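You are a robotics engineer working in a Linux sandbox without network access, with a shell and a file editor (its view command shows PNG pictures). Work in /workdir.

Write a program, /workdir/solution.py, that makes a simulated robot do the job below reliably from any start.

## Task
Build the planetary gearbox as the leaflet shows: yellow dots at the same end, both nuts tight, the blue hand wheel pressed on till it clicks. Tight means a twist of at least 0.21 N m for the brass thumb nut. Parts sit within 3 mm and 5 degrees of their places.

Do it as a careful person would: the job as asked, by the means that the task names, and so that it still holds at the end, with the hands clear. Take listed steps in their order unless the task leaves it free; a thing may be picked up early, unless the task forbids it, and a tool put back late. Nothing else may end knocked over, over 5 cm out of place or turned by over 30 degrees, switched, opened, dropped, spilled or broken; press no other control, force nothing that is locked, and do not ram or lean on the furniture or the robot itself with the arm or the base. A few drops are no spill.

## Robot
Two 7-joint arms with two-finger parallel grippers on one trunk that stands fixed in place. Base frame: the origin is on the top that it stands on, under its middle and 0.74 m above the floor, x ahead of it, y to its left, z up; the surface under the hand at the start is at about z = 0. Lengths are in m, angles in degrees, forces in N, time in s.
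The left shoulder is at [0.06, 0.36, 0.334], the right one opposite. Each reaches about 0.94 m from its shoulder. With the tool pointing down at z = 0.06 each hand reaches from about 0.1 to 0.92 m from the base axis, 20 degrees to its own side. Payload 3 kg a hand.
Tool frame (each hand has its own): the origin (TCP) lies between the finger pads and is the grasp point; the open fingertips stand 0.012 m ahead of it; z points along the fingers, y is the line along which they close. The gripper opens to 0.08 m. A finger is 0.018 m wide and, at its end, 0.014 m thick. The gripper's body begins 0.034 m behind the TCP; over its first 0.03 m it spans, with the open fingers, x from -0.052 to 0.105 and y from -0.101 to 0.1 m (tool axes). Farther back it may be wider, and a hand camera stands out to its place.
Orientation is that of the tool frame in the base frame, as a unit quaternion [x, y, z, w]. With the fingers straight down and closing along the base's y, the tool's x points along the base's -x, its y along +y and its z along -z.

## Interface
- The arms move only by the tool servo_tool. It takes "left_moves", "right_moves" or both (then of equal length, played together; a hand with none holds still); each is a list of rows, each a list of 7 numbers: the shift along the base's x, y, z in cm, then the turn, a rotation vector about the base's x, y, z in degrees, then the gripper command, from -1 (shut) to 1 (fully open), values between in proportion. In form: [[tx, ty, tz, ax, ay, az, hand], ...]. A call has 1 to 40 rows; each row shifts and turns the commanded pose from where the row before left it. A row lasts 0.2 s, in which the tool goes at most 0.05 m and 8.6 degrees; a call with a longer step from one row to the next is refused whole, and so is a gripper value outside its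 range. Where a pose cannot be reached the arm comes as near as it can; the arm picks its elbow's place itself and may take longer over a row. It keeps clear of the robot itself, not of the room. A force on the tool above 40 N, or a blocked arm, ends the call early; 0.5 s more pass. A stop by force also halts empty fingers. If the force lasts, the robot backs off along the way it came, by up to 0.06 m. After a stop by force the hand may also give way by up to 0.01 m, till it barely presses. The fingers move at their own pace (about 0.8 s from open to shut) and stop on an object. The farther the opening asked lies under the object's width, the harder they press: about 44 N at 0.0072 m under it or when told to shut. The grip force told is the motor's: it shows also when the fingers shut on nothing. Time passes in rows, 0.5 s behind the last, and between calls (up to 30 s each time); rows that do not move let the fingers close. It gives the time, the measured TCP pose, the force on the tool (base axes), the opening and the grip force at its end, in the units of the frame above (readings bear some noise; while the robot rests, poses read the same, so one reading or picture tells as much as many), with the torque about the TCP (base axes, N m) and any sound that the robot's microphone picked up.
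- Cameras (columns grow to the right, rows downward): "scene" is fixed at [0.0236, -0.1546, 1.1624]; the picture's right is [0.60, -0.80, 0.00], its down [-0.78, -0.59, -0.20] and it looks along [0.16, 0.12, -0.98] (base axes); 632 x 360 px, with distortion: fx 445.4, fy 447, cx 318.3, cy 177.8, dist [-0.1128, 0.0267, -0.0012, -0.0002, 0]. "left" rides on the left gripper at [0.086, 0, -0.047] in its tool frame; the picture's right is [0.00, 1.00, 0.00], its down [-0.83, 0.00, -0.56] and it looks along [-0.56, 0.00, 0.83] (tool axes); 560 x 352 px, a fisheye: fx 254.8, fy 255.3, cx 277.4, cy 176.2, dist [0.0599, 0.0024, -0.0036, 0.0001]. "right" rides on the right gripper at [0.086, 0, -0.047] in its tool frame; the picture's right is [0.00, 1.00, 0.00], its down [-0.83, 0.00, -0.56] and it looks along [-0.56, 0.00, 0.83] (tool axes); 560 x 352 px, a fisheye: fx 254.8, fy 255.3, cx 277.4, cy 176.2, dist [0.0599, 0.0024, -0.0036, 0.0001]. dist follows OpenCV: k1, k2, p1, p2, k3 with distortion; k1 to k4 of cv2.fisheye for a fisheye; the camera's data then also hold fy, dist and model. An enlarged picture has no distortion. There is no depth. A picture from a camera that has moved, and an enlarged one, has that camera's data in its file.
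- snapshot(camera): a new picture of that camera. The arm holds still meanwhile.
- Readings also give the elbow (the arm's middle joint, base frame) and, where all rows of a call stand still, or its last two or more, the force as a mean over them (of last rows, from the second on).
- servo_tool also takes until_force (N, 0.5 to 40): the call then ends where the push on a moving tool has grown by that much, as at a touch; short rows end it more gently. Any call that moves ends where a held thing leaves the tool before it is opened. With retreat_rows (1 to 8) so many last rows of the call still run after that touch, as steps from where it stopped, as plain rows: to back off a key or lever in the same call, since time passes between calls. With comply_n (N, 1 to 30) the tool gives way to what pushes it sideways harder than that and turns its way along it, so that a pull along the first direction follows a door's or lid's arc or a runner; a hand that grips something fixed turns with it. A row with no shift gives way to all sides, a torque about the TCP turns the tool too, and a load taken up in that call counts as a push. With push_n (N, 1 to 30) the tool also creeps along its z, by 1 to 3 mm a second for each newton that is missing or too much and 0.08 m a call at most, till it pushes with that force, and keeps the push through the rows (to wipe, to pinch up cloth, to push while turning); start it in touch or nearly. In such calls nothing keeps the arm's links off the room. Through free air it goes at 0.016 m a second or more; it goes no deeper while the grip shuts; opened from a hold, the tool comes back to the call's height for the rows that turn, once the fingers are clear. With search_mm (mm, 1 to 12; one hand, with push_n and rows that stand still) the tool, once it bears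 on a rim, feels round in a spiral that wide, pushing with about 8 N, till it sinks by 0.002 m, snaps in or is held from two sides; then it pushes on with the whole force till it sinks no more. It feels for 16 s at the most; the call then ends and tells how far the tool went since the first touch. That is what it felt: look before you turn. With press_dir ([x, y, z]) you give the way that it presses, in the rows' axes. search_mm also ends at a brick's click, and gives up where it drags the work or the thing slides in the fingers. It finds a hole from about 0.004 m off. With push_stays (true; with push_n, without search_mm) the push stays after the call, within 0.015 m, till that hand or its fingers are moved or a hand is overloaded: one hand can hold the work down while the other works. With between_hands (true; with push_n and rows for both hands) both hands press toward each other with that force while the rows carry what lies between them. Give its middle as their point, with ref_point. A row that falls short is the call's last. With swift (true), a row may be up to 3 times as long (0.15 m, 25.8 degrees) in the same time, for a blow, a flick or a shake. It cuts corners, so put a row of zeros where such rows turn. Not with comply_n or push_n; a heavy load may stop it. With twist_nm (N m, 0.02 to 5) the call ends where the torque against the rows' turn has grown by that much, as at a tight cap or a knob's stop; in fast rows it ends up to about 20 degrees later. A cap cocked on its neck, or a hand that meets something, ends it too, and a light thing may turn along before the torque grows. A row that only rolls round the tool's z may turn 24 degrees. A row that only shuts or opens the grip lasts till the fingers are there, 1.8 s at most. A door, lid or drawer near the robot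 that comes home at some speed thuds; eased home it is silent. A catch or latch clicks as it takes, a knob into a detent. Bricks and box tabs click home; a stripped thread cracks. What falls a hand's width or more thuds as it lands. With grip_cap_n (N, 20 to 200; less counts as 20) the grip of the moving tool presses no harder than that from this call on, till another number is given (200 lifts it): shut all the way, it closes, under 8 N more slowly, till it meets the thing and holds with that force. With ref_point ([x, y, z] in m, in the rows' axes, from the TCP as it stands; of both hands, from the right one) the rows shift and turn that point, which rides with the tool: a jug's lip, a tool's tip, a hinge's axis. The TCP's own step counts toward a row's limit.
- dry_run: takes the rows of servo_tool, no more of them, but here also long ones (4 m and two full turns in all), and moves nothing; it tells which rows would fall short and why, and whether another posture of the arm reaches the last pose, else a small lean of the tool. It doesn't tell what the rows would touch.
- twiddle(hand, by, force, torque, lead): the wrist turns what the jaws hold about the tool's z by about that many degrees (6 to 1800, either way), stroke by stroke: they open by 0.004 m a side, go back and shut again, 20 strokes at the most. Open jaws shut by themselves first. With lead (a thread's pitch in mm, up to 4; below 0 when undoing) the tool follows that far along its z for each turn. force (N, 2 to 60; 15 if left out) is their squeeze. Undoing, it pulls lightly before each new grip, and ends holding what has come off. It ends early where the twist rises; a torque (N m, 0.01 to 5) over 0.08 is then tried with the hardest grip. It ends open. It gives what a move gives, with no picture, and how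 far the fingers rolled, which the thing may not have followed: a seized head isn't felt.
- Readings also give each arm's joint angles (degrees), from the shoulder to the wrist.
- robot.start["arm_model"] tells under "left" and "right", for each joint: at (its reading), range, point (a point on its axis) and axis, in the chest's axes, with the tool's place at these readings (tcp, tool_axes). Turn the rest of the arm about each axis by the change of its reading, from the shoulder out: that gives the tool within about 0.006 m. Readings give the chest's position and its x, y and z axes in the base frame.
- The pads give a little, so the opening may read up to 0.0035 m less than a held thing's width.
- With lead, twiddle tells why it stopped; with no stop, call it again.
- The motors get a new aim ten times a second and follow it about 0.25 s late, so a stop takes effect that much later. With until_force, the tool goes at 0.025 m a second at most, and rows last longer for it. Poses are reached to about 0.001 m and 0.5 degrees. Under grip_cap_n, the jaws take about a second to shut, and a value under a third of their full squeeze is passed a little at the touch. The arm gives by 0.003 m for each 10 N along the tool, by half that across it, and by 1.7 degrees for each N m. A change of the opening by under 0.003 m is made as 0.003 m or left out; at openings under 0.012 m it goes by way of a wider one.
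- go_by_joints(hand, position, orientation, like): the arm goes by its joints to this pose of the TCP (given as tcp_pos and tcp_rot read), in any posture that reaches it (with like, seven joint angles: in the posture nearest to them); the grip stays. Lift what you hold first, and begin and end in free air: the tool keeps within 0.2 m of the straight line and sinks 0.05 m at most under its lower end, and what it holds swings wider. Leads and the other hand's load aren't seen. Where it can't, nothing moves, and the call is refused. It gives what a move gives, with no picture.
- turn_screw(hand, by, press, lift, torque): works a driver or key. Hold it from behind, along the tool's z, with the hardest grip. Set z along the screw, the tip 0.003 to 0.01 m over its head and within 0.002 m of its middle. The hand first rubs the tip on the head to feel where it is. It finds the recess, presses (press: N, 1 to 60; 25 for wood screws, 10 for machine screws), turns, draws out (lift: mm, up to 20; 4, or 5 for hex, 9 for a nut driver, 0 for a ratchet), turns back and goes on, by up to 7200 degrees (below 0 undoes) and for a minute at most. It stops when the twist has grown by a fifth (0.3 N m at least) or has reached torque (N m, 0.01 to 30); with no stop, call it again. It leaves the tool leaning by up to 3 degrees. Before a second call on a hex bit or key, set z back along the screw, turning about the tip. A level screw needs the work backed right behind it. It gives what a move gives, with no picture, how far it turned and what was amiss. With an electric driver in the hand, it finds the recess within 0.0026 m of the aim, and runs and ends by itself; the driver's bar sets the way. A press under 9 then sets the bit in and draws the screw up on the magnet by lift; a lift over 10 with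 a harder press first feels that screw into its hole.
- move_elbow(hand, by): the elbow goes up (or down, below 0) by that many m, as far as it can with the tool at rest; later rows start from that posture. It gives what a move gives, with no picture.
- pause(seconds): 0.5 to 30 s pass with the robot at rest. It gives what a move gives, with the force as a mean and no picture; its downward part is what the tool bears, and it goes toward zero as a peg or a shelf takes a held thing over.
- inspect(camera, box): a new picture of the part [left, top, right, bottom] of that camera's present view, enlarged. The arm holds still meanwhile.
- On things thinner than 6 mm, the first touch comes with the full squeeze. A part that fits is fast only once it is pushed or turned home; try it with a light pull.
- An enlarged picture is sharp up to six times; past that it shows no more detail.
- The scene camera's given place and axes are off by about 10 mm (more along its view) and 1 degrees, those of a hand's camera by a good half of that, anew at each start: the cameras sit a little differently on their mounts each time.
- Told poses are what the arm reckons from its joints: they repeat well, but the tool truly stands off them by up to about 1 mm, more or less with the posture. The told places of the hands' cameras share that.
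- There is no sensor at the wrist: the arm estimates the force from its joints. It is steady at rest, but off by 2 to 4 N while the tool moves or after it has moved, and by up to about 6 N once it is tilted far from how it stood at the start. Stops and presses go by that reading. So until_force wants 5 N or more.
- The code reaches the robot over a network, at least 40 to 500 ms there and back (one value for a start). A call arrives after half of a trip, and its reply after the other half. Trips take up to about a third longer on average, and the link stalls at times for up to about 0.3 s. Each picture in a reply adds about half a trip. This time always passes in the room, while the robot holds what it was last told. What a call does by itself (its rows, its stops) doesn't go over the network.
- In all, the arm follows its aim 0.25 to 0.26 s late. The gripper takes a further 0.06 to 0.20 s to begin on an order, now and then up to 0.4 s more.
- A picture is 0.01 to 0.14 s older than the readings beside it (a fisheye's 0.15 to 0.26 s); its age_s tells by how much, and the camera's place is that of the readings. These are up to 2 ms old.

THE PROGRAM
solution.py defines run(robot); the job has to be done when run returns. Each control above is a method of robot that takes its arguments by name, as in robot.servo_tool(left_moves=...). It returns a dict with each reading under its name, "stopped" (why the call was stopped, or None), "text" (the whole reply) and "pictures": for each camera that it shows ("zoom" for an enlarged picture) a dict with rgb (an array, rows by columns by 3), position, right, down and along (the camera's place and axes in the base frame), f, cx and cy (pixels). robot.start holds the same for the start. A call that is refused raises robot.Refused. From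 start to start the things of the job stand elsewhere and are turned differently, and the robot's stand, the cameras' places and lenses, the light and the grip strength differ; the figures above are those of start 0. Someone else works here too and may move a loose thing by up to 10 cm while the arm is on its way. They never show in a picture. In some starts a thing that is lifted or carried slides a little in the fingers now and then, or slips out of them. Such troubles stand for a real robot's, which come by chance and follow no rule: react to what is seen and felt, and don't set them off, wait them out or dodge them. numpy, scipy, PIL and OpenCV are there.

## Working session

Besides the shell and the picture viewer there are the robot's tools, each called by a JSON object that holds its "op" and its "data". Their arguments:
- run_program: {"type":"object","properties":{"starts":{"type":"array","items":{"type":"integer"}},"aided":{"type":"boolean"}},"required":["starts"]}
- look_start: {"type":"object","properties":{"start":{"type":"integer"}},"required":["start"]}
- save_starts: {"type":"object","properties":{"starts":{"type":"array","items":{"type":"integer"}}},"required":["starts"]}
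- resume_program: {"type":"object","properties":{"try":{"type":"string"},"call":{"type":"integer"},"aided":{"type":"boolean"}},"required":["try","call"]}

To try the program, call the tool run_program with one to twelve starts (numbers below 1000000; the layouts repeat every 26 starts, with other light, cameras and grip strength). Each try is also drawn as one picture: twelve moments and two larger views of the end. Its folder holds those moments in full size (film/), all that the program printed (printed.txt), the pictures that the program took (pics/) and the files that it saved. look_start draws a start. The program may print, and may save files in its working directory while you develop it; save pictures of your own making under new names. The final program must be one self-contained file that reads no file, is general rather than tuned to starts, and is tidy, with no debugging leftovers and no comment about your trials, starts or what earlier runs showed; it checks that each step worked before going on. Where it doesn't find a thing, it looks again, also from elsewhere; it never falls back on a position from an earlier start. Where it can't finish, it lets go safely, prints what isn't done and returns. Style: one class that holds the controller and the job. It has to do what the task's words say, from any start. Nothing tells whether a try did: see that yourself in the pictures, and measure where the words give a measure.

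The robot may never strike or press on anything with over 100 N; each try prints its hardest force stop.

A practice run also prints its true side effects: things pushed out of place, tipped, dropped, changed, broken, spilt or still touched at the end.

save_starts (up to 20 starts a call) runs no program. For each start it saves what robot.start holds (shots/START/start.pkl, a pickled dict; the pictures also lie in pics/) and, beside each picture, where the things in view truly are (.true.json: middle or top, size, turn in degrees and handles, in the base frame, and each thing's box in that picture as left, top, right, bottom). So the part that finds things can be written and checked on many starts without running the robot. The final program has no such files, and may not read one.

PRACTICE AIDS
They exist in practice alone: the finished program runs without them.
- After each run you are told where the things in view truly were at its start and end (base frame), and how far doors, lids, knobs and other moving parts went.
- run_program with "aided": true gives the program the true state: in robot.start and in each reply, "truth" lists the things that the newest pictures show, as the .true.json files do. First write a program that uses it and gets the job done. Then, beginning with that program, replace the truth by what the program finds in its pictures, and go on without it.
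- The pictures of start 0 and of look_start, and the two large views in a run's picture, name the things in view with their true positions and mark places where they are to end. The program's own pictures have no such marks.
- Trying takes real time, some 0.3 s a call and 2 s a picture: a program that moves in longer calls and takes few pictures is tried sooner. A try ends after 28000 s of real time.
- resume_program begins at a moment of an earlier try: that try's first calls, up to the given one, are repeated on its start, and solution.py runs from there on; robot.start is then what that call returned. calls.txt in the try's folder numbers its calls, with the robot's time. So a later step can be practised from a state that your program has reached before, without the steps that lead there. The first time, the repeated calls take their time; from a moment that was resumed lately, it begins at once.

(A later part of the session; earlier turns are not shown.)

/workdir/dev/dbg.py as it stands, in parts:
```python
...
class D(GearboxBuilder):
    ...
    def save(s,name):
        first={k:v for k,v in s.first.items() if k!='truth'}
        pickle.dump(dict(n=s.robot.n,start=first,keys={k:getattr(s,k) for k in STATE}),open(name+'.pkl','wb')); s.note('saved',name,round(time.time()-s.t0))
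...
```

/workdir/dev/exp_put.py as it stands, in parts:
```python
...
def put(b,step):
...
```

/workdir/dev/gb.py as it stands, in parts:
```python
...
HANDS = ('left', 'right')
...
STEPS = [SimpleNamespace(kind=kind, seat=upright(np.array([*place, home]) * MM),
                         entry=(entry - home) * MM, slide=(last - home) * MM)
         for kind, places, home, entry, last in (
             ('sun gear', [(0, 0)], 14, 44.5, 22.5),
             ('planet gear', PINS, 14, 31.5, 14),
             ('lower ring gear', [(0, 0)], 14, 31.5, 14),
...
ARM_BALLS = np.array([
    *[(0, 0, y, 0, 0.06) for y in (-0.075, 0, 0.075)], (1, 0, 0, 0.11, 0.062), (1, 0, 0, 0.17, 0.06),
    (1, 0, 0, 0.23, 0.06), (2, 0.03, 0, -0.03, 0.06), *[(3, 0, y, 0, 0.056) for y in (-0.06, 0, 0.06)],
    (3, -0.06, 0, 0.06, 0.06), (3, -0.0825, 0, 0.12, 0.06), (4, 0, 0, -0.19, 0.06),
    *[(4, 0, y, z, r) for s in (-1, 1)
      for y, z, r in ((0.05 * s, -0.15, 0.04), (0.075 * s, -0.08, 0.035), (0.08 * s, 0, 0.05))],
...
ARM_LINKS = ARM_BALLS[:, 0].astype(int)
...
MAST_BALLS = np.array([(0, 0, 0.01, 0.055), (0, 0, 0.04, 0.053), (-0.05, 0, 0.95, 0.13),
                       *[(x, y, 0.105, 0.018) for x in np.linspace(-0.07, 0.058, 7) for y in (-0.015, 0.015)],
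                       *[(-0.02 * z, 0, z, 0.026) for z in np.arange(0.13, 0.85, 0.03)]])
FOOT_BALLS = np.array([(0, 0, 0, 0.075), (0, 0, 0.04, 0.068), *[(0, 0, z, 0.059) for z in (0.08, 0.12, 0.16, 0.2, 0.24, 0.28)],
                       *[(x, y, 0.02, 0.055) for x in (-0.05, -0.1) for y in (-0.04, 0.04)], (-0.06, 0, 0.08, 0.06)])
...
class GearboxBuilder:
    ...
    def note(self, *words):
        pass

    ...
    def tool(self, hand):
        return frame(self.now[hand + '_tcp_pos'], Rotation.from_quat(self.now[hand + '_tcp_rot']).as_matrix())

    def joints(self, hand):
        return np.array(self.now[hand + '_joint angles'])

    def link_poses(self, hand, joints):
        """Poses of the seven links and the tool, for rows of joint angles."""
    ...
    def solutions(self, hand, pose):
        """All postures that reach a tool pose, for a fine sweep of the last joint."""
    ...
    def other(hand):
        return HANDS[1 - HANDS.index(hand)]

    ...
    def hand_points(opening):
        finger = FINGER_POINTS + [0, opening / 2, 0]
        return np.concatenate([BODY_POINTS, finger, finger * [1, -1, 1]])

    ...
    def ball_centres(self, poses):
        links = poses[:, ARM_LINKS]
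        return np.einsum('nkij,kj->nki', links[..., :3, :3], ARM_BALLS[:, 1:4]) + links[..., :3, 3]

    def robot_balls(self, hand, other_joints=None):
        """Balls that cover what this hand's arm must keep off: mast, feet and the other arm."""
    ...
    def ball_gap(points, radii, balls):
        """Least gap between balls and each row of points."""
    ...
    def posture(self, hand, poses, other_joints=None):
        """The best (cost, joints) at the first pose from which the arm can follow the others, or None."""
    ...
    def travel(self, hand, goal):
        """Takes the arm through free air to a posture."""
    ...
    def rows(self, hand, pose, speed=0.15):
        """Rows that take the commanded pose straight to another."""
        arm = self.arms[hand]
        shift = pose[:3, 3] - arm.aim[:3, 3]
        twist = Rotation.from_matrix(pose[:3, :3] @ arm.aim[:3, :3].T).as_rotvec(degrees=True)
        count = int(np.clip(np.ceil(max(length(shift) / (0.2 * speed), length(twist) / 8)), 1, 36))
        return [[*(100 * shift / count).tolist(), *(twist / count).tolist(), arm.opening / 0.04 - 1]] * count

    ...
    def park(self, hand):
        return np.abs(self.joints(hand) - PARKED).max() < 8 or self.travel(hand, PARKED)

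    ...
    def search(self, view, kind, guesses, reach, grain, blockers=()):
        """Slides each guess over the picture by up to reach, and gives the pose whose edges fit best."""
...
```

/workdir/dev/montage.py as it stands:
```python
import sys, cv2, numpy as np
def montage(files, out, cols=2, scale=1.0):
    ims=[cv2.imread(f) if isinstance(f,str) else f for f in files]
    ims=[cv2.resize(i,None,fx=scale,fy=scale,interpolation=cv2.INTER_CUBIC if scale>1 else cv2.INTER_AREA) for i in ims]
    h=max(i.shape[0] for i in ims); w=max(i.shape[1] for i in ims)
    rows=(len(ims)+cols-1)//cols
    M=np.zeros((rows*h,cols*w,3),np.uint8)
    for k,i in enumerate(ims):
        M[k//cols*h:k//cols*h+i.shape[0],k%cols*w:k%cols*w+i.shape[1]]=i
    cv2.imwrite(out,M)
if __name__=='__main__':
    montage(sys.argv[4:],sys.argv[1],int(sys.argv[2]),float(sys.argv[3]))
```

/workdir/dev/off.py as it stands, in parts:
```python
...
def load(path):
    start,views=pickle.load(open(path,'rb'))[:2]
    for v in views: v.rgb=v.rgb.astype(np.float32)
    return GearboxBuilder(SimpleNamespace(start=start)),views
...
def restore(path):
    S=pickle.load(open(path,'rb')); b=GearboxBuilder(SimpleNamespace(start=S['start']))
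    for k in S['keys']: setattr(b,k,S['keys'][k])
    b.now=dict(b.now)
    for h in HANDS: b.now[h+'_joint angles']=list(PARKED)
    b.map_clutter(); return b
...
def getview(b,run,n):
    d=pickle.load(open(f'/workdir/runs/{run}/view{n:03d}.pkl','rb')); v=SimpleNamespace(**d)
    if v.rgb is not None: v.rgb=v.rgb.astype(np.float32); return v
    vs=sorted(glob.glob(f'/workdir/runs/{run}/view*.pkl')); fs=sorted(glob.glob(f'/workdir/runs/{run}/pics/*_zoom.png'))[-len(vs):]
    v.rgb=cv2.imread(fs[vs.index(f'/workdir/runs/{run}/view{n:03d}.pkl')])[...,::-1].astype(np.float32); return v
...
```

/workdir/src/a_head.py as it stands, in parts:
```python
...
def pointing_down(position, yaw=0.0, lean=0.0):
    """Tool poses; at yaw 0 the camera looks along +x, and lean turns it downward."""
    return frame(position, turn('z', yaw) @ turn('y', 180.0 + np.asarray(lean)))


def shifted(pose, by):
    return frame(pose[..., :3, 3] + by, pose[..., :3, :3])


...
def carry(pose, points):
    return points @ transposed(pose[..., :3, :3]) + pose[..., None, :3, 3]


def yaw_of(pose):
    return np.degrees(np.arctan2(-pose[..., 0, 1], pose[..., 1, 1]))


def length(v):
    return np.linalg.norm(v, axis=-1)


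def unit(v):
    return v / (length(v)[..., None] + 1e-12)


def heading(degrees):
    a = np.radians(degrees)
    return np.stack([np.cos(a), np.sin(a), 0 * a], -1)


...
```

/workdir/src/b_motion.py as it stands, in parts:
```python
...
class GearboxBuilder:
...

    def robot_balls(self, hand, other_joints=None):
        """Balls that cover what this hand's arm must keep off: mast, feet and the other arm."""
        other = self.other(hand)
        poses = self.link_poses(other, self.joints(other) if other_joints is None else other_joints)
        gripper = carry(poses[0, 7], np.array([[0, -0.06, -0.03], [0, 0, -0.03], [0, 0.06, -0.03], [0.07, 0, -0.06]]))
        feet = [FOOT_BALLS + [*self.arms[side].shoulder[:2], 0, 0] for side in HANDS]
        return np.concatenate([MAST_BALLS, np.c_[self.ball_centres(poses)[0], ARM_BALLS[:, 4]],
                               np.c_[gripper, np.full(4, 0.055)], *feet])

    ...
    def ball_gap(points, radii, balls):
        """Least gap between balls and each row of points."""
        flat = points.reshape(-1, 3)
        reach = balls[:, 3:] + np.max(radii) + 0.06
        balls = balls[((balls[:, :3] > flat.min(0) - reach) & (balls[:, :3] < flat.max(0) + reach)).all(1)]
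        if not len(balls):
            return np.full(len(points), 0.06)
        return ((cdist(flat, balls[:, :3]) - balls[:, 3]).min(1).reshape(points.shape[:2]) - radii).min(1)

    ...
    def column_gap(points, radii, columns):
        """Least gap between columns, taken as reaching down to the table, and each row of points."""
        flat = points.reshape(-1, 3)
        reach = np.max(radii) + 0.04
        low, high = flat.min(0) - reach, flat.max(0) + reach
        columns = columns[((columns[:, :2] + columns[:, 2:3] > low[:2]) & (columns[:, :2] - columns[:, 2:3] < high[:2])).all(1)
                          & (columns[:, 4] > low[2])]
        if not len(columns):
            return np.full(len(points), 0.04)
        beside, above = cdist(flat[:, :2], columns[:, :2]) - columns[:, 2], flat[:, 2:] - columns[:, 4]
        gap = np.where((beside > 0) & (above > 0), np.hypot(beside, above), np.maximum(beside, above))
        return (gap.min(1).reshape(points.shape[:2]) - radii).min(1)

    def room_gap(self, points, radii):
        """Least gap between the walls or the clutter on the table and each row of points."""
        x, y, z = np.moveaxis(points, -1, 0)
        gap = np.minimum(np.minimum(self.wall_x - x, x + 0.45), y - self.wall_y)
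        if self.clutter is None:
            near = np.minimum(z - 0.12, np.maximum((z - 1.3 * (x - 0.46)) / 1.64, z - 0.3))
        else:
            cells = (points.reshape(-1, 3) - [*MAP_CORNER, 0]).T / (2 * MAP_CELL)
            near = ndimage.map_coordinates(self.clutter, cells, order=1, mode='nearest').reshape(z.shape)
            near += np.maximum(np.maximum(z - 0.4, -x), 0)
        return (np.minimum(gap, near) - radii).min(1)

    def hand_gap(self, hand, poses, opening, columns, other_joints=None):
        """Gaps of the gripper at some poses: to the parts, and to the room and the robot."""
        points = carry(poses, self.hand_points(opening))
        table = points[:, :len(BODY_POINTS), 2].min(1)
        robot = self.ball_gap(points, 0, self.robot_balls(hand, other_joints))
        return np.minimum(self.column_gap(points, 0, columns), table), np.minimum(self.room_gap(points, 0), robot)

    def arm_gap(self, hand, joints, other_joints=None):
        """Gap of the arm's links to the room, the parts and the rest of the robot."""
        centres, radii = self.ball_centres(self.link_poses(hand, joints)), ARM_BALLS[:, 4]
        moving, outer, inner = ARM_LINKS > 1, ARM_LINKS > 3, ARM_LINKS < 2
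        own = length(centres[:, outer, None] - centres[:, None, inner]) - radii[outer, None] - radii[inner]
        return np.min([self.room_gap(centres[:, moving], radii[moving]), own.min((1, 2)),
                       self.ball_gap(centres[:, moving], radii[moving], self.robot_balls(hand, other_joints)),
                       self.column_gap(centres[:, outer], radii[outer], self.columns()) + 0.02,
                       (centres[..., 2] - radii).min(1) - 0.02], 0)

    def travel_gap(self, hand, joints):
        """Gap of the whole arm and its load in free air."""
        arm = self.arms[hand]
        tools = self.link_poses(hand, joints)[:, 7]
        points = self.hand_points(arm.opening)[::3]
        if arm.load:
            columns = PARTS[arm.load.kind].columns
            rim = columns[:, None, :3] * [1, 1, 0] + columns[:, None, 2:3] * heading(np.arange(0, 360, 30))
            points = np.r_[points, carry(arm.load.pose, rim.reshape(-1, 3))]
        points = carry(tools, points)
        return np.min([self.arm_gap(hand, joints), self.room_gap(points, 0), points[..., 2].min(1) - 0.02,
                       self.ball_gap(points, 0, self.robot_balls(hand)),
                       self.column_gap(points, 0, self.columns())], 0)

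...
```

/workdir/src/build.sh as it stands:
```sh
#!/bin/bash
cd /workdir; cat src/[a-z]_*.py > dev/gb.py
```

```bash
cd /workdir; cut -c1-260 runs/021_start0/log.txt
```

```text
[193 298s] [[-164.  -99. -164.    6. -164.  -33. -209.]
 [ 164.   99.  164.  174.  164.  179.  119.]]
[193 298s] PLAN spacer sleeve left 18 90.0 210.0 3.37 0.49
REFUSED go_by_joints [  70.   30.   11.  124.  -11.    9. -181.] it found no way there; nothing moved
REFUSED go_by_joints [  65.   27.   13.  125.  -13.   14. -157.] it found no way there; nothing moved
REFUSED go_by_joints [  65.   27.   13.  125.  -13.   14. -157.] it found no way there; nothing moved
```

```bash
cd /workdir; cat > solution.py <<'E'
import sys; sys.path.insert(0,'/workdir/dev')
from exp_put import *
def run(robot):
    b=D(robot,'/workdir/runs/020_start0/s5.pkl'); hand='left'; arm=b.arms[hand]
    out=[]
    def dry(hand,poses,show=False):
        arm=b.arms[hand]; rows=[]; A=arm.aim
        for P in poses:
            rows.append([*((P-A)[:3,3]*100).tolist(),*Rotation.from_matrix(P[:3,:3]@A[:3,:3].T).as_rotvec(degrees=True).tolist(),0.0]); A=P
        t=time.time(); r=b.robot.dry_run(**{hand+'_moves':rows})
        if show: b.note(time.time()-t,[k for k in r if 'left' not in k and 'right' not in k],r['text'][:1200])
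        out.append((hand,np.array(poses),{k:v for k,v in r.items() if k not in('truth','pictures')})); return r
    T=b.tool(hand); b.note(T[:3,3],yaw_of(T),b.joints(hand))
    y0=yaw_of(T)
    for k,yaw in enumerate((y0,y0+45,y0-45,y0+90,y0-90)):
        for tgt in ((.06,-.36),(0,0),(.06,.36)):
            a=np.array([*tgt,.05]); s=a+[.25,0.05,0]
            dry(hand,[pointing_down([*s[:2],.14],yaw),pointing_down(s,yaw)]+[pointing_down(s+(a-s)*f,yaw) for f in np.arange(1,36)/50],k==0)
    pickle.dump(out,open('dry.pkl','wb'))
E
```

```text
(no output)
```

{"op": "resume_program", "data": {"try": "020_start0", "call": 193, "aided": true}}

```text
start 0: the program ran to its end; ended at 299 s after 15 calls; force stops 0; side effects: none; picture: runs/022_start0/film.png
truly, at the start (base frame, m): gearbox base middle [0.322, -0.176, 0.049], turned -95.0 degrees; sun gear middle [0.148, -0.177, 0.01], turned -163.0 degrees; planet gear middle [0.146, -0.106, 0.01], turned 93.0 degrees; planet gear middle [0.082, 0.112, 0.01], turned 41.0 degrees; planet gear middle [0.113, 0.231, 0.01], turned -78.0 degrees; planet gear middle [0.236, 0.016, 0.01], turned 73.0 degrees; planet gear middle [0.205, 0.101, 0.01], turned -20.0 degrees; planet gear middle [0.285, 0.104, 0.01], turned -113.0 degrees; lower ring gear middle [0.429, 0.053, 0.032], turned -1.0 degrees; upper ring gear middle [0.434, -0.533, 0.027], turned 29.0 degrees; pin bridge middle [0.443, -0.113, 0.013], turned -86.0 degrees; bearing bridge middle [0.447, -0.318, 0.004], turned 105.0 degrees; spacer sleeve middle [0.182, -0.552, 0.013], turned -77.0 degrees; spacer sleeve middle [0.361, -0.369, 0.013], turned 50.0 degrees; spacer sleeve middle [0.203, -0.507, 0.013], turned -124.0 degrees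; spacer sleeve middle [0.147, -0.253, 0.013], turned -114.0 degrees
truly, at the end (base frame, m): gearbox base middle [0.322, -0.176, 0.049], turned -95.0 degrees; sun gear middle [0.321, -0.176, 0.024], turned -74.0 degrees; planet gear middle [0.32, -0.203, 0.024], turned 35.0 degrees; planet gear middle [0.082, 0.112, 0.01], turned 41.0 degrees; planet gear middle [0.113, 0.231, 0.01], turned -78.0 degrees; planet gear middle [0.346, -0.164, 0.024], turned 61.0 degrees; planet gear middle [0.205, 0.101, 0.01], turned -20.0 degrees; planet gear middle [0.299, -0.161, 0.024], turned -157.0 degrees; lower ring gear middle [0.321, -0.176, 0.046], turned -30.0 degrees; upper ring gear middle [0.434, -0.533, 0.027], turned 29.0 degrees; pin bridge middle [0.443, -0.113, 0.013], turned -86.0 degrees; bearing bridge middle [0.447, -0.318, 0.004], turned 105.0 degrees; spacer sleeve middle [0.182, -0.552, 0.013], turned -77.0 degrees; spacer sleeve middle [0.361, -0.369, 0.013], turned 50.0 degrees; spacer sleeve middle [0.203, -0.507, 0.013], turned -124.0 degrees; spacer sleeve middle [0.147, -0.253, 0.013], turned -114.0 degrees
```

```bash
cd /workdir; cut -c1-1300 runs/022_start0/log.txt
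```

```text
[193 298s] [ 0.32 -0.18  0.14] -64.27 [ 56.9  23.5   7.2 117.7  -4.3  38.8   2.5]
[194 298s] 0.93 ['stopped', 'text', 'truth', 'pictures'] left hand would fall short: row 13, 14, 15, 16, 17, 18, 19, 20, 21, 22, 23, 24, 25, 26, 27, 28, 29, 30, 31, 32, 33, 34, 35, 36, 37 (row 13: the arm would meet the robot's body; short by 0.004 m and 0.0 degrees; no clear posture reaches the last pose from here)
[195 298s] 0.49 ['stopped', 'text', 'truth', 'pictures'] left hand would fall short: row 28, 29, 30, 31, 32, 33, 34, 35, 36, 37 (row 28: the arm would meet the robot's body; short by 0.008 m and 0.0 degrees; no clear posture reaches the last pose from here)
[196 298s] 0.54 ['stopped', 'text', 'truth', 'pictures'] left hand would fall short: row 1, 2, 3, 4, 5, 6, 7, 8, 9, 10, 11, 12, 13, 14, 15, 16, 17, 18, 19, 20, 21, 22, 23, 24, 25, 26, 27, 28, 29, 30, 31, 32, 33, 34, 35, 36, 37 (row 1: the arm would meet the robot's body; short by 0.113 m and 0.0 degrees; no clear posture reaches the last pose from here)
```

```bash
cd /workdir; cat > /tmp/a.py <<'E'
import sys,re; sys.path.insert(0,'dev')
from off import *
b=restore('runs/020_start0/s5.pkl')
v=getview(b,'020_start0',193)
for h in HANDS: b.now[h+'_joint angles']=list(v.joints[h])
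for hand,P,r in pickle.load(open('runs/022_start0/dry.pkl','rb')):
    m=re.search(r'\(row (\d+): (.*?); short by ([\d.]+)',r['text'])
    if not m: print(r['text']); continue
    k=int(m.group(1))-1; sh=float(m.group(3))
    if k<2: print('early',k,m.group(2),sh); continue
    p=P[k]; p=shifted(p,unit((P[k-1]-P[k])[:3,3])*sh)
    pts=carry(p[None],b.hand_points(.04)); rb=b.robot_balls(hand)
    J=b.solutions(hand,p); J=J[np.argsort(length((J-b.joints(hand))[:,[2,4]]))[:1]]
    c=b.ball_centres(b.link_poses(hand,J))[0]; D_=cdist(c,rb[:,:3])-rb[:,3]-ARM_BALLS[:,4:5]; D_[ARM_LINKS<2]=1; i,j=np.unravel_index(D_.argmin(),D_.shape)
    print(k,m.group(2)[-12:],p[:3,3],round(yaw_of(p)),'hand',b.ball_gap(pts,0,rb)*1000,'arm',round(D_.min()*1000),ARM_BALLS[i],rb[j],J[0].round())
E
OMP_NUM_THREADS=1 python /tmp/a.py
```

```text
12 robot's body [ 0.26 -0.32  0.05] -64 hand [41.4] arm 22 [ 4.    0.   -0.08  0.    0.05] [ 0.06 -0.28  0.33  0.06] [69. 50.  6. 86. -6. 44. 13.]
27 robot's body [0.13 0.03 0.05] -64 hand [-12.86] arm -18 [ 7.    0.   -0.07 -0.09  0.03] [ 0.06 -0.01  0.1   0.02] [ 73.  10.   4. 165.  -7.   5.  19.]
early 0 the arm would meet the robot's body 0.113
14 robot's body [ 0.25 -0.32  0.05] -19 hand [47.29] arm 17 [ 4.    0.   -0.08  0.    0.05] [ 0.06 -0.28  0.33  0.06] [69. 50.  6. 86. -7. 44. 59.]
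every row is in reach
early 0 the arm would meet the robot's body 0.114
14 robot's body [ 0.25 -0.32  0.05] -109 hand [41.15] arm 14 [ 4.    0.   -0.08  0.    0.05] [ 0.06 -0.28  0.33  0.06] [ 70.  50.   6.  86.  -7.  44. -31.]
32 robot's body [0.1  0.02 0.05] -109 hand [-12.14] arm -15 [ 7.    0.   -0.04 -0.09  0.03] [0.06 0.01 0.1  0.02] [ 78.  10.   4. 165.  -7.   6. -21.]
early 0 the arm would meet the robot's body 0.113
11 robot's body [ 0.27 -0.32  0.05] 26 hand [46.91] arm 28 [ 4.    0.   -0.08  0.    0.05] [ 0.06 -0.28  0.33  0.06] [ 67.  50.   7.  86.  -8.  44. 103.]
29 robot's body [0.12 0.02 0.05] 26 hand [-11.64] arm 14 [ 7.    0.    0.   -0.09  0.04] [0.06 0.01 0.1  0.02] [ 75.  10.   4. 165.  -7.   6. 111.]
early 0 the arm would meet the robot's body 0.116
21 robot's body [ 0.21 -0.33  0.05] -154 hand [43.92] arm -7 [ 4.    0.   -0.08  0.    0.05] [ 0.06 -0.28  0.33  0.06] [ 72.  50.   6.  87.  -7.  44. -73.]
35 robot's body [0.08 0.02 0.05] -154 hand [-11.61] arm -10 [ 7.    0.    0.   -0.09  0.04] [0.06 0.01 0.1  0.02] [ 80.  10.   4. 164.  -7.   6. -63.]
early 0 the arm would meet the robot's body 0.113
```

```bash
cd /workdir; python - <<'E'
p='src/b_motion.py'; s=open(p).read()
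s=s.replace("def robot_balls(self, hand, other_joints=None):","def robot_balls(self, hand, other_joints=None, margin=0.0):")
s=s.replace("np.c_[self.ball_centres(poses)[0], ARM_BALLS[:, 4]],\n                               np.c_[gripper","np.c_[self.ball_centres(poses)[0], ARM_BALLS[:, 4] + margin],\n                               np.c_[gripper")
s=s.replace("self.ball_gap(centres[:, moving], radii[moving], self.robot_balls(hand, other_joints)),","self.ball_gap(centres[:, moving], radii[moving], self.robot_balls(hand, other_joints, 0.025)),")
open(p,'w').write(s)
E
bash src/build.sh
cat > solution.py <<'E'
import sys; sys.path.insert(0,'/workdir/dev')
from exp_put import *
def run(robot):
    b=D(robot,'/workdir/runs/020_start0/s5.pkl'); b.robot.n=193
    b.fitted=[(s.kind,s.seat) for s in STEPS[:5]]
    for i,step in list(enumerate(STEPS))[5:16]:
        put(b,step); b.save(f's{i+1}')
E
```

```text
(no output)
```

{"op": "resume_program", "data": {"try": "020_start0", "call": 193, "aided": true}}

```text
start 0: the program crashed; ended at 301 s after 4 calls; force stops 0; side effects: none; picture: runs/023_start0/film.png
truly, at the start (base frame, m): gearbox base middle [0.322, -0.176, 0.049], turned -95.0 degrees; sun gear middle [0.148, -0.177, 0.01], turned -163.0 degrees; planet gear middle [0.146, -0.106, 0.01], turned 93.0 degrees; planet gear middle [0.082, 0.112, 0.01], turned 41.0 degrees; planet gear middle [0.113, 0.231, 0.01], turned -78.0 degrees; planet gear middle [0.236, 0.016, 0.01], turned 73.0 degrees; planet gear middle [0.205, 0.101, 0.01], turned -20.0 degrees; planet gear middle [0.285, 0.104, 0.01], turned -113.0 degrees; lower ring gear middle [0.429, 0.053, 0.032], turned -1.0 degrees; upper ring gear middle [0.434, -0.533,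 0.027], turned 29.0 degrees; pin bridge middle [0.443, -0.113, 0.013], turned -86.0 degrees; bearing bridge middle [0.447, -0.318, 0.004], turned 105.0 degrees; spacer sleeve middle [0.182, -0.552, 0.013], turned -77.0 degrees; spacer sleeve middle [0.361, -0.369, 0.013], turned 50.0 degrees; spacer sleeve middle [0.203, -0.507, 0.013], turned -124.0 degrees; spacer sleeve middle [0.147, -0.253, 0.013], turned -114.0 degrees
truly, at the end (base frame, m): gearbox base middle [0.322, -0.176, 0.049], turned -95.0 degrees; sun gear middle [0.321, -0.176, 0.024], turned -74.0 degrees; planet gear middle [0.32, -0.203, 0.024], turned 35.0 degrees; planet gear middle [0.082, 0.112, 0.01], turned 41.0 degrees; planet gear middle [0.113, 0.231, 0.01], turned -78.0 degrees; planet gear middle [0.346, -0.164, 0.024], turned 61.0 degrees; planet gear middle [0.205, 0.101, 0.01], turned -20.0 degrees; planet gear middle [0.299, -0.161, 0.024], turned -157.0 degrees; lower ring gear middle [0.321, -0.176, 0.046], turned -30.0 degrees; upper ring gear middle [0.434, -0.533, 0.027], turned 29.0 degrees; pin bridge middle [0.443, -0.113, 0.013], turned -86.0 degrees; bearing bridge middle [0.447, -0.318, 0.004], turned 105.0 degrees; spacer sleeve middle [0.182, -0.552, 0.013], turned -77.0 degrees; spacer sleeve middle [0.361, -0.369, 0.013], turned 50.0 degrees; spacer sleeve middle [0.203, -0.507, 0.013], turned -124.0 degrees; spacer sleeve middle [0.147, -0.253, 0.013], turned -114.0 degrees
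Traceback (most recent call last):
  File "solution.py", line 7, in run
    put(b,step); b.save(f's{i+1}')
    ~~~^^^^^^^^
  File "/workdir/dev/exp_put.py", line 25, in put
    hand,goal=fetch(b,step); arm=b.arms[hand]
              ~~~~~^^^^^^^^
  File "/workdir/dev/exp_put.py", line 8, in fetch
    assert b.pick(part,plan)
           ~~~~~~^^^^^^^^^^^
AssertionError
```

```bash
cd /workdir; cut -c1-150 runs/023_start0/log.txt
```

```text
[193 298s] PLAN spacer sleeve left 18 0.0 90.0 3.96 0.5
REFUSED go_by_joints [ 24.  59.  60. 106. -42.  51. 101.] it found no way there; nothing moved
REFUSED go_by_joints [ 31.  45.  49. 105. -27.  55.  73.] it found no way there; nothing moved
REFUSED go_by_joints [ 31.  45.  49. 105. -27.  55.  73.] it found no way there; nothing moved
```

```bash
cd /workdir; cat >> dev/off.py <<'E'
def gaps(b,hand,q,oq=None):
    q=np.array(q,float); L=b.link_poses(hand,q); c=b.ball_centres(L)[0]; r=ARM_BALLS[:,4]
    rb=b.robot_balls(hand,oq); nm=len(MAST_BALLS); na=len(ARM_BALLS)+4; nf=len(FOOT_BALLS)
    pts=carry(L[:,7],b.hand_points(.04))[0]; P=np.r_[c[ARM_LINKS>1],pts]; R=np.r_[r[ARM_LINKS>1],np.zeros(len(pts))]; K=np.r_[ARM_LINKS[ARM_LINKS>1],np.full(len(pts),8)]
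    Dm=cdist(P,rb[:,:3])-rb[:,3]-R[:,None]; out={}
    pole=np.arange(nm)[(MAST_BALLS[:,2]!=.105)]
    for n,idx in (('pole',pole),('plate',np.arange(nm)[MAST_BALLS[:,2]==.105]),('other',np.arange(nm,nm+na)),('lfoot',np.arange(nm+na,nm+na+nf)),('rfoot',np.arange(nm+na+nf,nm+na+2*nf))):
        d=Dm[:,idx].min(1); out[n]=(int(d.min()*1000),int(K[d.argmin()]))
    inner=ARM_LINKS<2; d=(cdist(P[K>3],c[inner])-r[inner]-R[K>3,None]).min(1); out['own']=(int(d.min()*1000),int(K[K>3][d.argmin()]))
    fore=(ARM_LINKS==4)|(ARM_LINKS==3); d=(cdist(P[K>6],c[fore])-r[fore]-R[K>6,None]).min(1); out['fore']=int(d.min()*1000)
    out['low']=int((P[:,2]-R)[K<7].min()*1000)
    return L[0,7,:3,3].round(3),out
E
cat > /tmp/a.py <<'E'
import sys,re; sys.path.insert(0,'dev')
from off import *
b=restore('runs/020_start0/s5.pkl')
for q in ([24,59,60,106,-42,51,101],[31,45,49,105,-27,55,73],[70,30,11,124,-11,9,-181],[65,27,13,125,-13,14,-157],[64.6,23.5,11.6,125.9,-8.4,17.8,-137],[ 56.9,23.5,7.2,117.7,-4.3,38.8,2.5]):
    print(*gaps(b,'left',q))
E
OMP_NUM_THREADS=1 python /tmp/a.py; cat runs/023_start0/calls.txt | tail -3
```

```text
[ 0.15 -0.25  0.09] {'pole': (145, 4), 'plate': (147, 8), 'other': (57, 4), 'lfoot': (197, 2), 'rfoot': (29, 8), 'own': (192, 4), 'fore': 24, 'low': 200}
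[ 0.2  -0.24  0.11] {'pole': (157, 4), 'plate': (192, 8), 'other': (47, 4), 'lfoot': (206, 2), 'rfoot': (40, 8), 'own': (193, 4), 'fore': 20, 'low': 230}
[ 0.14 -0.25  0.09] {'pole': (38, 4), 'plate': (114, 4), 'other': (25, 5), 'lfoot': (213, 2), 'rfoot': (13, 8), 'own': (173, 4), 'fore': 37, 'low': 204}
[ 0.17 -0.24  0.11] {'pole': (52, 4), 'plate': (131, 4), 'other': (27, 7), 'lfoot': (215, 2), 'rfoot': (19, 8), 'own': (171, 4), 'fore': 20, 'low': 221}
[ 0.19 -0.23  0.12] {'pole': (60, 4), 'plate': (155, 4), 'other': (26, 7), 'lfoot': (216, 2), 'rfoot': (37, 8), 'own': (170, 4), 'fore': 12, 'low': 241}
[ 0.32 -0.17  0.14] {'pole': (117, 3), 'plate': (221, 8), 'other': (111, 4), 'lfoot': (216, 2), 'rfoot': (157, 8), 'own': (180, 4), 'fore': 36, 'low': 259}
192 297.7 s servo_tool
193 297.7 s inspect
194 300.6 s go_by_joints
```

```bash
cd /workdir; cat > solution.py <<'E'
import sys,re; sys.path.insert(0,'/workdir/dev')
from exp_put import *
from off import gaps
def run(robot):
    b=D(robot,'/workdir/runs/020_start0/s5.pkl'); b.robot.log=open('ref.txt','w')
    def go(hand,q):
        pose=b.link_poses(hand,q)[0,7]
        try: b.now=b.robot.go_by_joints(hand=hand,position=pose[:3,3].tolist(),like=q.tolist(),orientation=Rotation.from_matrix(pose[:3,:3]).as_quat().tolist())
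        except robot.Refused: return False
        b.arms[hand].aim=pose; return True
    foot=np.array([.06,-.36,0.])
    for hand,ang,z,yaws in (('left',40,.13,(0,60,120,180,240,300)),('left',70,.07,(0,90,180,270)),('right',0,.07,(0,60,120,180,240,300)),('right',-55,.07,(0,90,180,270))):
        b.park(b.other(hand))
        for yaw in yaws:
            P=lambda d:pointing_down(foot+heading(ang)*d+[0,0,z],yaw)
            d=.27 if hand=='left' else .31; f=b.posture(hand,[P(d)])
            if not f or not b.travel(hand,f[1]): b.note(hand,ang,yaw,'no start'); continue
            q=f[1]; last=None
            while d>.08:
                J=b.solutions(hand,P(d-.012))
                if not len(J): b.note('noIK'); break
                n=J[length(J-q).argmin()]
                if length(n-q)>30: b.note('jump'); break
                if min(v[0] for k,v in gaps(b,hand,n)[1].items() if isinstance(v,tuple))>75: d-=.012; q=n; continue
                if not go(hand,n): break
                d-=.012; q=n; last=n
            g=lambda q:{k:v for k,v in gaps(b,hand,q)[1].items() if isinstance(v,tuple) and v[0]<80}
            b.note(hand,ang,yaw,'joints ok',round(d,3),g(q),'refused',g(n),n.round(), '' if last is not None else 'NONE')
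            if last is None: continue
            rows=[[*(-heading(ang)*.4).tolist(),0,0,0,0.]]*35
            t=b.robot.dry_run(**{hand+'_moves':rows})['text']; m=re.search(r'\(row (\d+): (.*?); short',t)
            if m:
                dd=d-.004*(int(m.group(1))-1); J=b.solutions(hand,P(dd))
                b.note('    servo ok',round(dd,3),g(J[length(J-q).argmin()]) if len(J) else None,m.group(2))
E
```

```text
(no output)
```

{"op": "resume_program", "data": {"try": "020_start0", "call": 193, "aided": true}}

```text
start 0: the program ran to its end; ended at 426 s after 112 calls; force stops 0; side effects: none; picture: runs/024_start0/film.png
truly, at the start (base frame, m): gearbox base middle [0.322, -0.176, 0.049], turned -95.0 degrees; sun gear middle [0.148, -0.177, 0.01], turned -163.0 degrees; planet gear middle [0.146, -0.106, 0.01], turned 93.0 degrees; planet gear middle [0.082, 0.112, 0.01], turned 41.0 degrees; planet gear middle [0.113, 0.231, 0.01], turned -78.0 degrees; planet gear middle [0.236, 0.016, 0.01], turned 73.0 degrees; planet gear middle [0.205, 0.101, 0.01], turned -20.0 degrees; planet gear middle [0.285, 0.104, 0.01], turned -113.0 degrees; lower ring gear middle [0.429, 0.053, 0.032], turned -1.0 degrees; upper ring gear middle [0.434, -0.533, 0.027], turned 29.0 degrees; pin bridge middle [0.443, -0.113, 0.013], turned -86.0 degrees; bearing bridge middle [0.447, -0.318, 0.004], turned 105.0 degrees; spacer sleeve middle [0.182, -0.552, 0.013], turned -77.0 degrees; spacer sleeve middle [0.361, -0.369, 0.013], turned 50.0 degrees; spacer sleeve middle [0.203, -0.507, 0.013], turned -124.0 degrees; spacer sleeve middle [0.147, -0.253, 0.013], turned -114.0 degrees
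truly, at the end (base frame, m): gearbox base middle [0.322, -0.176, 0.049], turned -95.0 degrees; sun gear middle [0.321, -0.176, 0.024], turned -74.0 degrees; planet gear middle [0.32, -0.203, 0.024], turned 35.0 degrees; planet gear middle [0.082, 0.112, 0.01], turned 41.0 degrees; planet gear middle [0.113, 0.231, 0.01], turned -78.0 degrees; planet gear middle [0.346, -0.164, 0.024], turned 61.0 degrees; planet gear middle [0.205, 0.101, 0.01], turned -20.0 degrees; planet gear middle [0.299, -0.161, 0.024], turned -157.0 degrees; lower ring gear middle [0.321, -0.176, 0.046], turned -30.0 degrees; upper ring gear middle [0.434, -0.533, 0.027], turned 29.0 degrees; pin bridge middle [0.443, -0.113, 0.013], turned -86.0 degrees; bearing bridge middle [0.447, -0.318, 0.004], turned 105.0 degrees; spacer sleeve middle [0.182, -0.552, 0.013], turned -77.0 degrees; spacer sleeve middle [0.353, -0.433, 0.013], turned 68.0 degrees; spacer sleeve middle [0.203, -0.507, 0.013], turned -124.0 degrees; spacer sleeve middle [0.147, -0.253, 0.013], turned -114.0 degrees
```

```bash
cd /workdir; cut -d']' -f2- runs/024_start0/log.txt | tr -d "'" | cut -c1-220
```

```text
 left 40 0 joints ok 0.17 {other: (20, 4), rfoot: (43, 8)} refused {other: (13, 4), rfoot: (33, 8)} [ 58.  31.  22. 109. -16.  43.  89.] 
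     servo ok 0.14 {other: (-3, 4), rfoot: (16, 8)} the arm would meet the other arm
 left 40 60 joints ok 0.17 {other: (33, 5), rfoot: (15, 8)} refused {other: (22, 5), rfoot: (4, 8)} [  30.   46.   55.  107.  -47.   53. -193.] 
     servo ok 0.17 {other: (26, 5), rfoot: (8, 8)} the arm would meet the other arm
 left 40 120 joints ok 0.17 {other: (14, 7), rfoot: (12, 8)} refused {other: (8, 7), rfoot: (0, 8)} [  55.   32.   25.  109.  -19.   43. -149.] 
     servo ok 0.17 {other: (12, 7), rfoot: (8, 8)} the arm would meet the other arm
 left 40 180 joints ok 0.17 {other: (20, 4), rfoot: (48, 7)} refused {other: (13, 4), rfoot: (38, 7)} [ 58.  31.  21. 109. -16.  43. -91.] 
     servo ok 0.14 {other: (-3, 4), rfoot: (17, 7)} the arm would meet the other arm
 left 40 240 joints ok 0.17 {other: (19, 4), rfoot: (60, 8)} refused {other: (13, 4), rfoot: (48, 8)} [ 58.  31.  21. 109. -16.  43. -31.] 
     servo ok 0.14 {other: (-3, 4), rfoot: (24, 8)} the arm would meet the other arm
 left 40 300 joints ok 0.17 {other: (14, 7), rfoot: (12, 8)} refused {other: (8, 7), rfoot: (0, 8)} [ 58.  31.  21. 109. -16.  43.  29.] 
     servo ok 0.17 {other: (12, 7), rfoot: (8, 8)} the arm would meet the other arm
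 left 70 0 joints ok 0.21 {pole: (26, 4), plate: (53, 8), other: (43, 5), rfoot: (49, 8)} refused {pole: (30, 4), plate: (58, 8), other: (32, 5), rfoot: (38, 8)} [ 45.  31.  35. 127. -35.  31. 107.] 
     servo ok 0.2 {pole: (28, 4), plate: (56, 8), other: (36, 5), rfoot: (41, 8)} the arm would meet the robots body
 left 70 90 joints ok 0.21 {pole: (37, 4), other: (43, 5), rfoot: (51, 8)} refused {pole: (39, 4), other: (32, 5), rfoot: (40, 8)} [  33.   37.   47.  126.  -48.   37. -155.] 
     servo ok 0.21 {pole: (37, 4), other: (39, 5), rfoot: (47, 8)} the arm would meet the robots body
 left 70 180 joints ok 0.21 {pole: (37, 4), plate: (53, 8), other: (43, 5), rfoot: (49, 8)} refused {pole: (39, 4), plate: (58, 8), other: (32, 5), rfoot: (38, 8)} [ 33.  37.  47. 126. -48.  37. -65.] 
     servo ok 0.2 {pole: (38, 4), plate: (56, 8), other: (36, 5), rfoot: (41, 8)} the arm would meet the robots body
 left 70 270 joints ok 0.17 {pole: (46, 4), plate: (78, 8), other: (10, 5), rfoot: (60, 8)} refused {pole: (51, 4), other: (0, 5), rfoot: (48, 8)} [ 38.  41.  46. 119. -47.  40.  25.] 
     servo ok 0.17 {pole: (46, 4), plate: (78, 8), other: (10, 5), rfoot: (60, 8)} the arm would meet the other arm
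 jump
 right 0 0 joints ok 0.31 {own: (74, 4)} refused {own: (22, 4)} [ 77.   3. -71. 172.  22.   7. -15.] NONE
 jump
 right 0 60 joints ok 0.31 {own: (74, 4)} refused {own: (22, 4)} [ 77.   3. -71. 172.  22.   7. -75.] NONE
 jump
 right 0 120 joints ok 0.31 {own: (74, 4)} refused {own: (21, 4)} [ -78.    3.   71.  172.  -22.    7. -105.] NONE
 jump
 right 0 180 joints ok 0.31 {own: (73, 4)} refused {own: (21, 4)} [ -78.    3.   71.  172.  -22.    7. -165.] NONE
 jump
 right 0 240 joints ok 0.31 {own: (74, 4)} refused {own: (22, 4)} [ 78.   3. -71. 172.  22.   7. 105.] NONE
 jump
 right 0 300 joints ok 0.31 {own: (73, 4)} refused {own: (22, 4)} [ 77.   3. -71. 172.  22.   7.  45.] NONE
 right -55 0 no start
 jump
 right -55 90 joints ok 0.31 {own: (74, 4)} refused {own: (23, 4)} [  22.    3.  -70.  172.   21.    7. -159.] NONE
 right -55 180 no start
 jump
 right -55 270 joints ok 0.31 {own: (74, 4)} refused {own: (23, 4)} [ 21.   3. -70. 172.  20.   7.  21.] NONE
```

```bash
cd /workdir; cat > solution.py <<'E'
import sys,re; sys.path.insert(0,'/workdir/dev')
from exp_put import *
from off import gaps
def run(robot):
    b=D(robot,'/workdir/runs/020_start0/s5.pkl'); b.robot.log=open('ref.txt','w')
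    def dry(hand,poses):
        rows=[]; A=b.arms[hand].aim
        for P in poses:
            rows.append([*((P-A)[:3,3]*100).tolist(),*Rotation.from_matrix(P[:3,:3]@A[:3,:3].T).as_rotvec(degrees=True).tolist(),0.0]); A=P
        t=b.robot.dry_run(**{hand+'_moves':rows})['text']; m=re.search(r'\(row (\d+): (.*?); short by ([\d.]+)',t)
        return (int(m.group(1))-1,m.group(2)[-9:]) if m else (len(poses),'free')
    def go(hand,q):
        pose=b.link_poses(hand,q)[0,7]
        try: b.now=b.robot.go_by_joints(hand=hand,position=pose[:3,3].tolist(),like=q.tolist(),orientation=Rotation.from_matrix(pose[:3,:3]).as_quat().tolist())
        except robot.Refused: return False
        b.arms[hand].aim=pose; return True
    for name,c,angs in (('foot',np.array([.06,-.36,0.]),(5,25,45,65,85)),('mast',np.zeros(3),(-60,-30,0,30))):
      for ang in angs:
        yaw=ang+90; P=lambda d,z:pointing_down(c+heading(ang)*d+[0,0,z],yaw)
        f=b.posture('left',[P(.26,.14)]) 
        if not f or not b.travel('left',f[1]): b.note(name,ang,'no start'); continue
        out=[]
        for z in (.015,.04,.07,.09,.11,.13,.16):
            ds=np.arange(.26,.11,-.004); k,why=dry('left',[P(d,z) for d in ds]); out.append(f'{z}:{(ds[k-1]-.102)*1000:.0f}{why[-3:]}')
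        b.note(name,ang,*out)
    b.park('left'); hand='right'; foot=np.array([.06,-.36,0.])
    for ang,yaw,lean in ((0,0,0),(0,180,18),(0,180,-18),(0,90,18),(0,0,34),(0,180,-34),(0,180,34),(-50,130,18),(-50,130,-18),(-50,-50,34),(-50,130,34)):
            P=lambda d:pointing_down(foot+heading(ang)*d+[0,0,.06],yaw,lean)
            d=.33; f=b.posture(hand,[P(d)])
            if not f or not b.travel(hand,f[1]): b.note(hand,ang,yaw,lean,'no start'); continue
            q=f[1]; ds=np.arange(.33,.1,-.006); k,why=dry(hand,[P(d) for d in ds]); d=ds[k-1]; J=b.solutions(hand,P(d))
            if not len(J): b.note(ang,yaw,lean,round(d,3),why,'noIK'); continue
            n=J[length(J-q).argmin()]
            b.note(ang,yaw,lean,round(d,3),why,{k:v for k,v in gaps(b,hand,n)[1].items() if isinstance(v,tuple) and v[0]<80},n.round())
E
```

```text
(no output)
```

{"op": "resume_program", "data": {"try": "020_start0", "call": 193, "aided": true}}

```text
start 0: the program ran to its end; ended at 395 s after 104 calls; force stops 0; side effects: none; picture: runs/025_start0/film.png
truly, at the start (base frame, m): gearbox base middle [0.322, -0.176, 0.049], turned -95.0 degrees; sun gear middle [0.148, -0.177, 0.01], turned -163.0 degrees; planet gear middle [0.146, -0.106, 0.01], turned 93.0 degrees; planet gear middle [0.082, 0.112, 0.01], turned 41.0 degrees; planet gear middle [0.113, 0.231, 0.01], turned -78.0 degrees; planet gear middle [0.236, 0.016, 0.01], turned 73.0 degrees; planet gear middle [0.205, 0.101, 0.01], turned -20.0 degrees; planet gear middle [0.285, 0.104, 0.01], turned -113.0 degrees; lower ring gear middle [0.429, 0.053, 0.032], turned -1.0 degrees; upper ring gear middle [0.434, -0.533, 0.027], turned 29.0 degrees; pin bridge middle [0.443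, -0.113, 0.013], turned -86.0 degrees; bearing bridge middle [0.447, -0.318, 0.004], turned 105.0 degrees; spacer sleeve middle [0.182, -0.552, 0.013], turned -77.0 degrees; spacer sleeve middle [0.361, -0.369, 0.013], turned 50.0 degrees; spacer sleeve middle [0.203, -0.507, 0.013], turned -124.0 degrees; spacer sleeve middle [0.147, -0.253, 0.013], turned -114.0 degrees
truly, at the end (base frame, m): gearbox base middle [0.322, -0.176, 0.049], turned -95.0 degrees; sun gear middle [0.321, -0.176, 0.024], turned -74.0 degrees; planet gear middle [0.32, -0.203, 0.024], turned 35.0 degrees; planet gear middle [0.082, 0.112, 0.01], turned 41.0 degrees; planet gear middle [0.113, 0.231, 0.01], turned -78.0 degrees; planet gear middle [0.346, -0.164, 0.024], turned 61.0 degrees; planet gear middle [0.205, 0.101, 0.01], turned -20.0 degrees; planet gear middle [0.299, -0.161, 0.024], turned -157.0 degrees; lower ring gear middle [0.321, -0.176, 0.046], turned -30.0 degrees; upper ring gear middle [0.434, -0.533, 0.027], turned 29.0 degrees; pin bridge middle [0.443, -0.113, 0.013], turned -86.0 degrees; bearing bridge middle [0.447, -0.318, 0.004], turned 105.0 degrees; spacer sleeve middle [0.182, -0.552, 0.013], turned -77.0 degrees; spacer sleeve middle [0.353, -0.433, 0.013], turned 68.0 degrees; spacer sleeve middle [0.203, -0.507, 0.013], turned -124.0 degrees; spacer sleeve middle [0.147, -0.253, 0.013], turned -114.0 degrees
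```

```bash
cd /workdir; cut -d']' -f2- runs/025_start0/log.txt | tr -d "'" | cut -c1-220
```

```text
 foot 5 0.015:102ody 0.04:102ody 0.07:102ody 0.09:102ody 0.11:98ody 0.13:70arm 0.16:66arm
 foot 25 0.015:102ody 0.04:102ody 0.07:102ody 0.09:102ody 0.11:98ody 0.13:70arm 0.16:62arm
 foot 45 0.015:102ody 0.04:102ody 0.07:102ody 0.09:102ody 0.11:98ody 0.13:70arm 0.16:62arm
 foot 65 0.015:102ody 0.04:102ody 0.07:102ody 0.09:102ody 0.11:98ody 0.13:70arm 0.16:90arm
 foot 85 0.015:102ody 0.04:102ody 0.07:102ody 0.09:102ody 0.11:98ody 0.13:90arm 0.16:106arm
 mast -60 no start
 mast -30 0.015:42ody 0.04:34ody 0.07:14ody 0.09:10ree 0.11:10ree 0.13:10ree 0.16:10ree
 mast 0 0.015:42ody 0.04:30ody 0.07:14ody 0.09:10ree 0.11:10ree 0.13:10ree 0.16:10ree
 mast 30 0.015:42ody 0.04:34ody 0.07:14ody 0.09:14ody 0.11:10ree 0.13:10ree 0.16:50er)
 0 0 0 0.24 shoulder) {rfoot: (71, 4), own: (5, 4)} [-59.  31.  73. 165.  99. -30. -89.]
 0 180 18 0.25 ots body {own: (27, 5)} [ 73.  10. -58. 165. 155.   8.  41.]
 0 180 -18 0.21 shoulder) {rfoot: (52, 4), own: (-19, 4)} [  73.  -30.  -95.  172.  -60.   43. -141.]
 0 90 18 0.23 shoulder) {rfoot: (73, 8), own: (28, 4)} [  83.   45.  -79.  161. -111.  -28.   31.]
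 0 0 34 0.13 ots body {pole: (-22, 3), plate: (61, 3), rfoot: (17, 8), own: (-28, 4)} [126.  94. -69. 172.  85. 114. -53.]
 0 180 -34 0.15 shoulder) {rfoot: (59, 4), own: (-14, 4)} [-105.   37.   81.  172.  -54.   59. -143.]
 0 180 34 0.29 ots body {rfoot: (61, 5), own: (27, 5)} [-103.   35.   72.  170. -160.   32.  -63.]
 -50 130 18 0.31 shoulder) {rfoot: (74, 4), own: (38, 4)} [  33.  -36. -110.  164. -122.   27.  -95.]
 right -50 130 -18 no start
 right -50 -50 34 no start
 -50 130 34 0.32 ots body {own: (53, 5)} [  33.  -38. -111.  165. -154.   32.  -67.]
```

```bash
cd /workdir; python - <<'E'
p='src/b_motion.py'; s=open(p).read()
s=s.replace("def robot_balls(self, hand, other_joints=None, margin=0.0):","def robot_balls(self, hand, other_joints=None):")
s=s.replace("ARM_BALLS[:, 4] + margin],","ARM_BALLS[:, 4]],")
s=s.replace("self.ball_gap(centres[:, moving], radii[moving], self.robot_balls(hand, other_joints, 0.025)),","self.robot_gap(hand, centres[:, moving], radii[moving], other_joints),")
s=s.replace("robot = self.ball_gap(points, 0, self.robot_balls(hand, other_joints))","robot = self.robot_gap(hand, points, 0, other_joints)")
s=s.replace("self.ball_gap(points, 0, self.robot_balls(hand)),","self.robot_gap(hand, points, 0),")
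s=s.replace("own.min((1, 2)),","own.min((1, 2)) - 0.018,")
s=s.replace('''    def room_gap(self''','''    def robot_gap(self, hand, points, radii, other_joints=None):
        """Least gap between each row of points and the rest of the robot, less the room that it keeps round itself."""
        balls = self.robot_balls(hand, other_joints)
        balls[len(MAST_BALLS):, 3] += 0.01
        feet = np.array([[*arm.shoulder[:2], 0.1, 0, 0.155] for arm in self.arms.values()])
        return np.minimum(self.ball_gap(points, radii, balls), self.column_gap(points, radii, feet))

    def room_gap(self''')
s=s.replace("            return np.full(len(points), 0.04)\n","            return np.full(len(points), 0.06)\n").replace("reach = np.max(radii) + 0.04","reach = np.max(radii) + 0.06")
open(p,'w').write(s)
E
bash src/build.sh
cat > solution.py <<'E'
import sys; sys.path.insert(0,'/workdir/dev')
from exp_put import *
def run(robot):
    b=D(robot,'/workdir/runs/020_start0/s5.pkl'); b.robot.n=193
    b.fitted=[(s.kind,s.seat) for s in STEPS[:5]]
    for p in b.loose:
        if p.kind=='spacer sleeve' and abs(p.pose[1,3]+.369)<.02: p.pose[:2,3]=.353,-.433
    for i,step in list(enumerate(STEPS))[5:16]:
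        put(b,step); b.save(f's{i+1}')
E
```

```text
(no output)
```

{"op": "resume_program", "data": {"try": "020_start0", "call": 193, "aided": true}}

```text
start 0: the program crashed; ended at 298 s after 0 calls; force stops 0; side effects: none; picture: runs/026_start0/film.png
truly, at the start (base frame, m): gearbox base middle [0.322, -0.176, 0.049], turned -95.0 degrees; sun gear middle [0.148, -0.177, 0.01], turned -163.0 degrees; planet gear middle [0.146, -0.106, 0.01], turned 93.0 degrees; planet gear middle [0.082, 0.112, 0.01], turned 41.0 degrees; planet gear middle [0.113, 0.231, 0.01], turned -78.0 degrees; planet gear middle [0.236, 0.016, 0.01], turned 73.0 degrees; planet gear middle [0.205, 0.101, 0.01], turned -20.0 degrees; planet gear middle [0.285, 0.104, 0.01], turned -113.0 degrees; lower ring gear middle [0.429, 0.053, 0.032], turned -1.0 degrees; upper ring gear middle [0.434, -0.533, 0.027], turned 29.0 degrees; pin bridge middle [0.443, -0.113, 0.013], turned -86.0 degrees; bearing bridge middle [0.447, -0.318, 0.004], turned 105.0 degrees; spacer sleeve middle [0.182, -0.552, 0.013], turned -77.0 degrees; spacer sleeve middle [0.361, -0.369, 0.013], turned 50.0 degrees; spacer sleeve middle [0.203, -0.507, 0.013], turned -124.0 degrees; spacer sleeve middle [0.147, -0.253, 0.013], turned -114.0 degrees
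truly, at the end (base frame, m): gearbox base middle [0.322, -0.176, 0.049], turned -95.0 degrees; sun gear middle [0.321, -0.176, 0.024], turned -74.0 degrees; planet gear middle [0.32, -0.203, 0.024], turned 35.0 degrees; planet gear middle [0.082, 0.112, 0.01], turned 41.0 degrees; planet gear middle [0.113, 0.231, 0.01], turned -78.0 degrees; planet gear middle [0.346, -0.164, 0.024], turned 61.0 degrees; planet gear middle [0.205, 0.101, 0.01], turned -20.0 degrees; planet gear middle [0.299, -0.161, 0.024], turned -157.0 degrees; lower ring gear middle [0.321, -0.176, 0.046], turned -30.0 degrees; upper ring gear middle [0.434, -0.533, 0.027], turned 29.0 degrees; pin bridge middle [0.443, -0.113, 0.013], turned -86.0 degrees; bearing bridge middle [0.447, -0.318, 0.004], turned 105.0 degrees; spacer sleeve middle [0.182, -0.552, 0.013], turned -77.0 degrees; spacer sleeve middle [0.361, -0.369, 0.013], turned 50.0 degrees; spacer sleeve middle [0.203, -0.507, 0.013], turned -124.0 degrees; spacer sleeve middle [0.147, -0.253, 0.013], turned -114.0 degrees
Traceback (most recent call last):
  File "solution.py", line 9, in run
    put(b,step); b.save(f's{i+1}')
    ~~~^^^^^^^^
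  File "/workdir/dev/exp_put.py", line 25, in put
    hand,goal=fetch(b,step); arm=b.arms[hand]
              ~~~~~^^^^^^^^
  File "/workdir/dev/exp_put.py", line 6, in fetch
    b.note('PLAN',step.kind,plan.hand,plan.lean,plan.pick_yaw,plan.put_yaw,plan.cost,time.time()-t)
                            ^^^^^^^^^
AttributeError: 'NoneType' object has no attribute 'hand'
```

```bash
cd /workdir; cut -c1-150 runs/026_start0/log.txt
```

```text
(no output)
```

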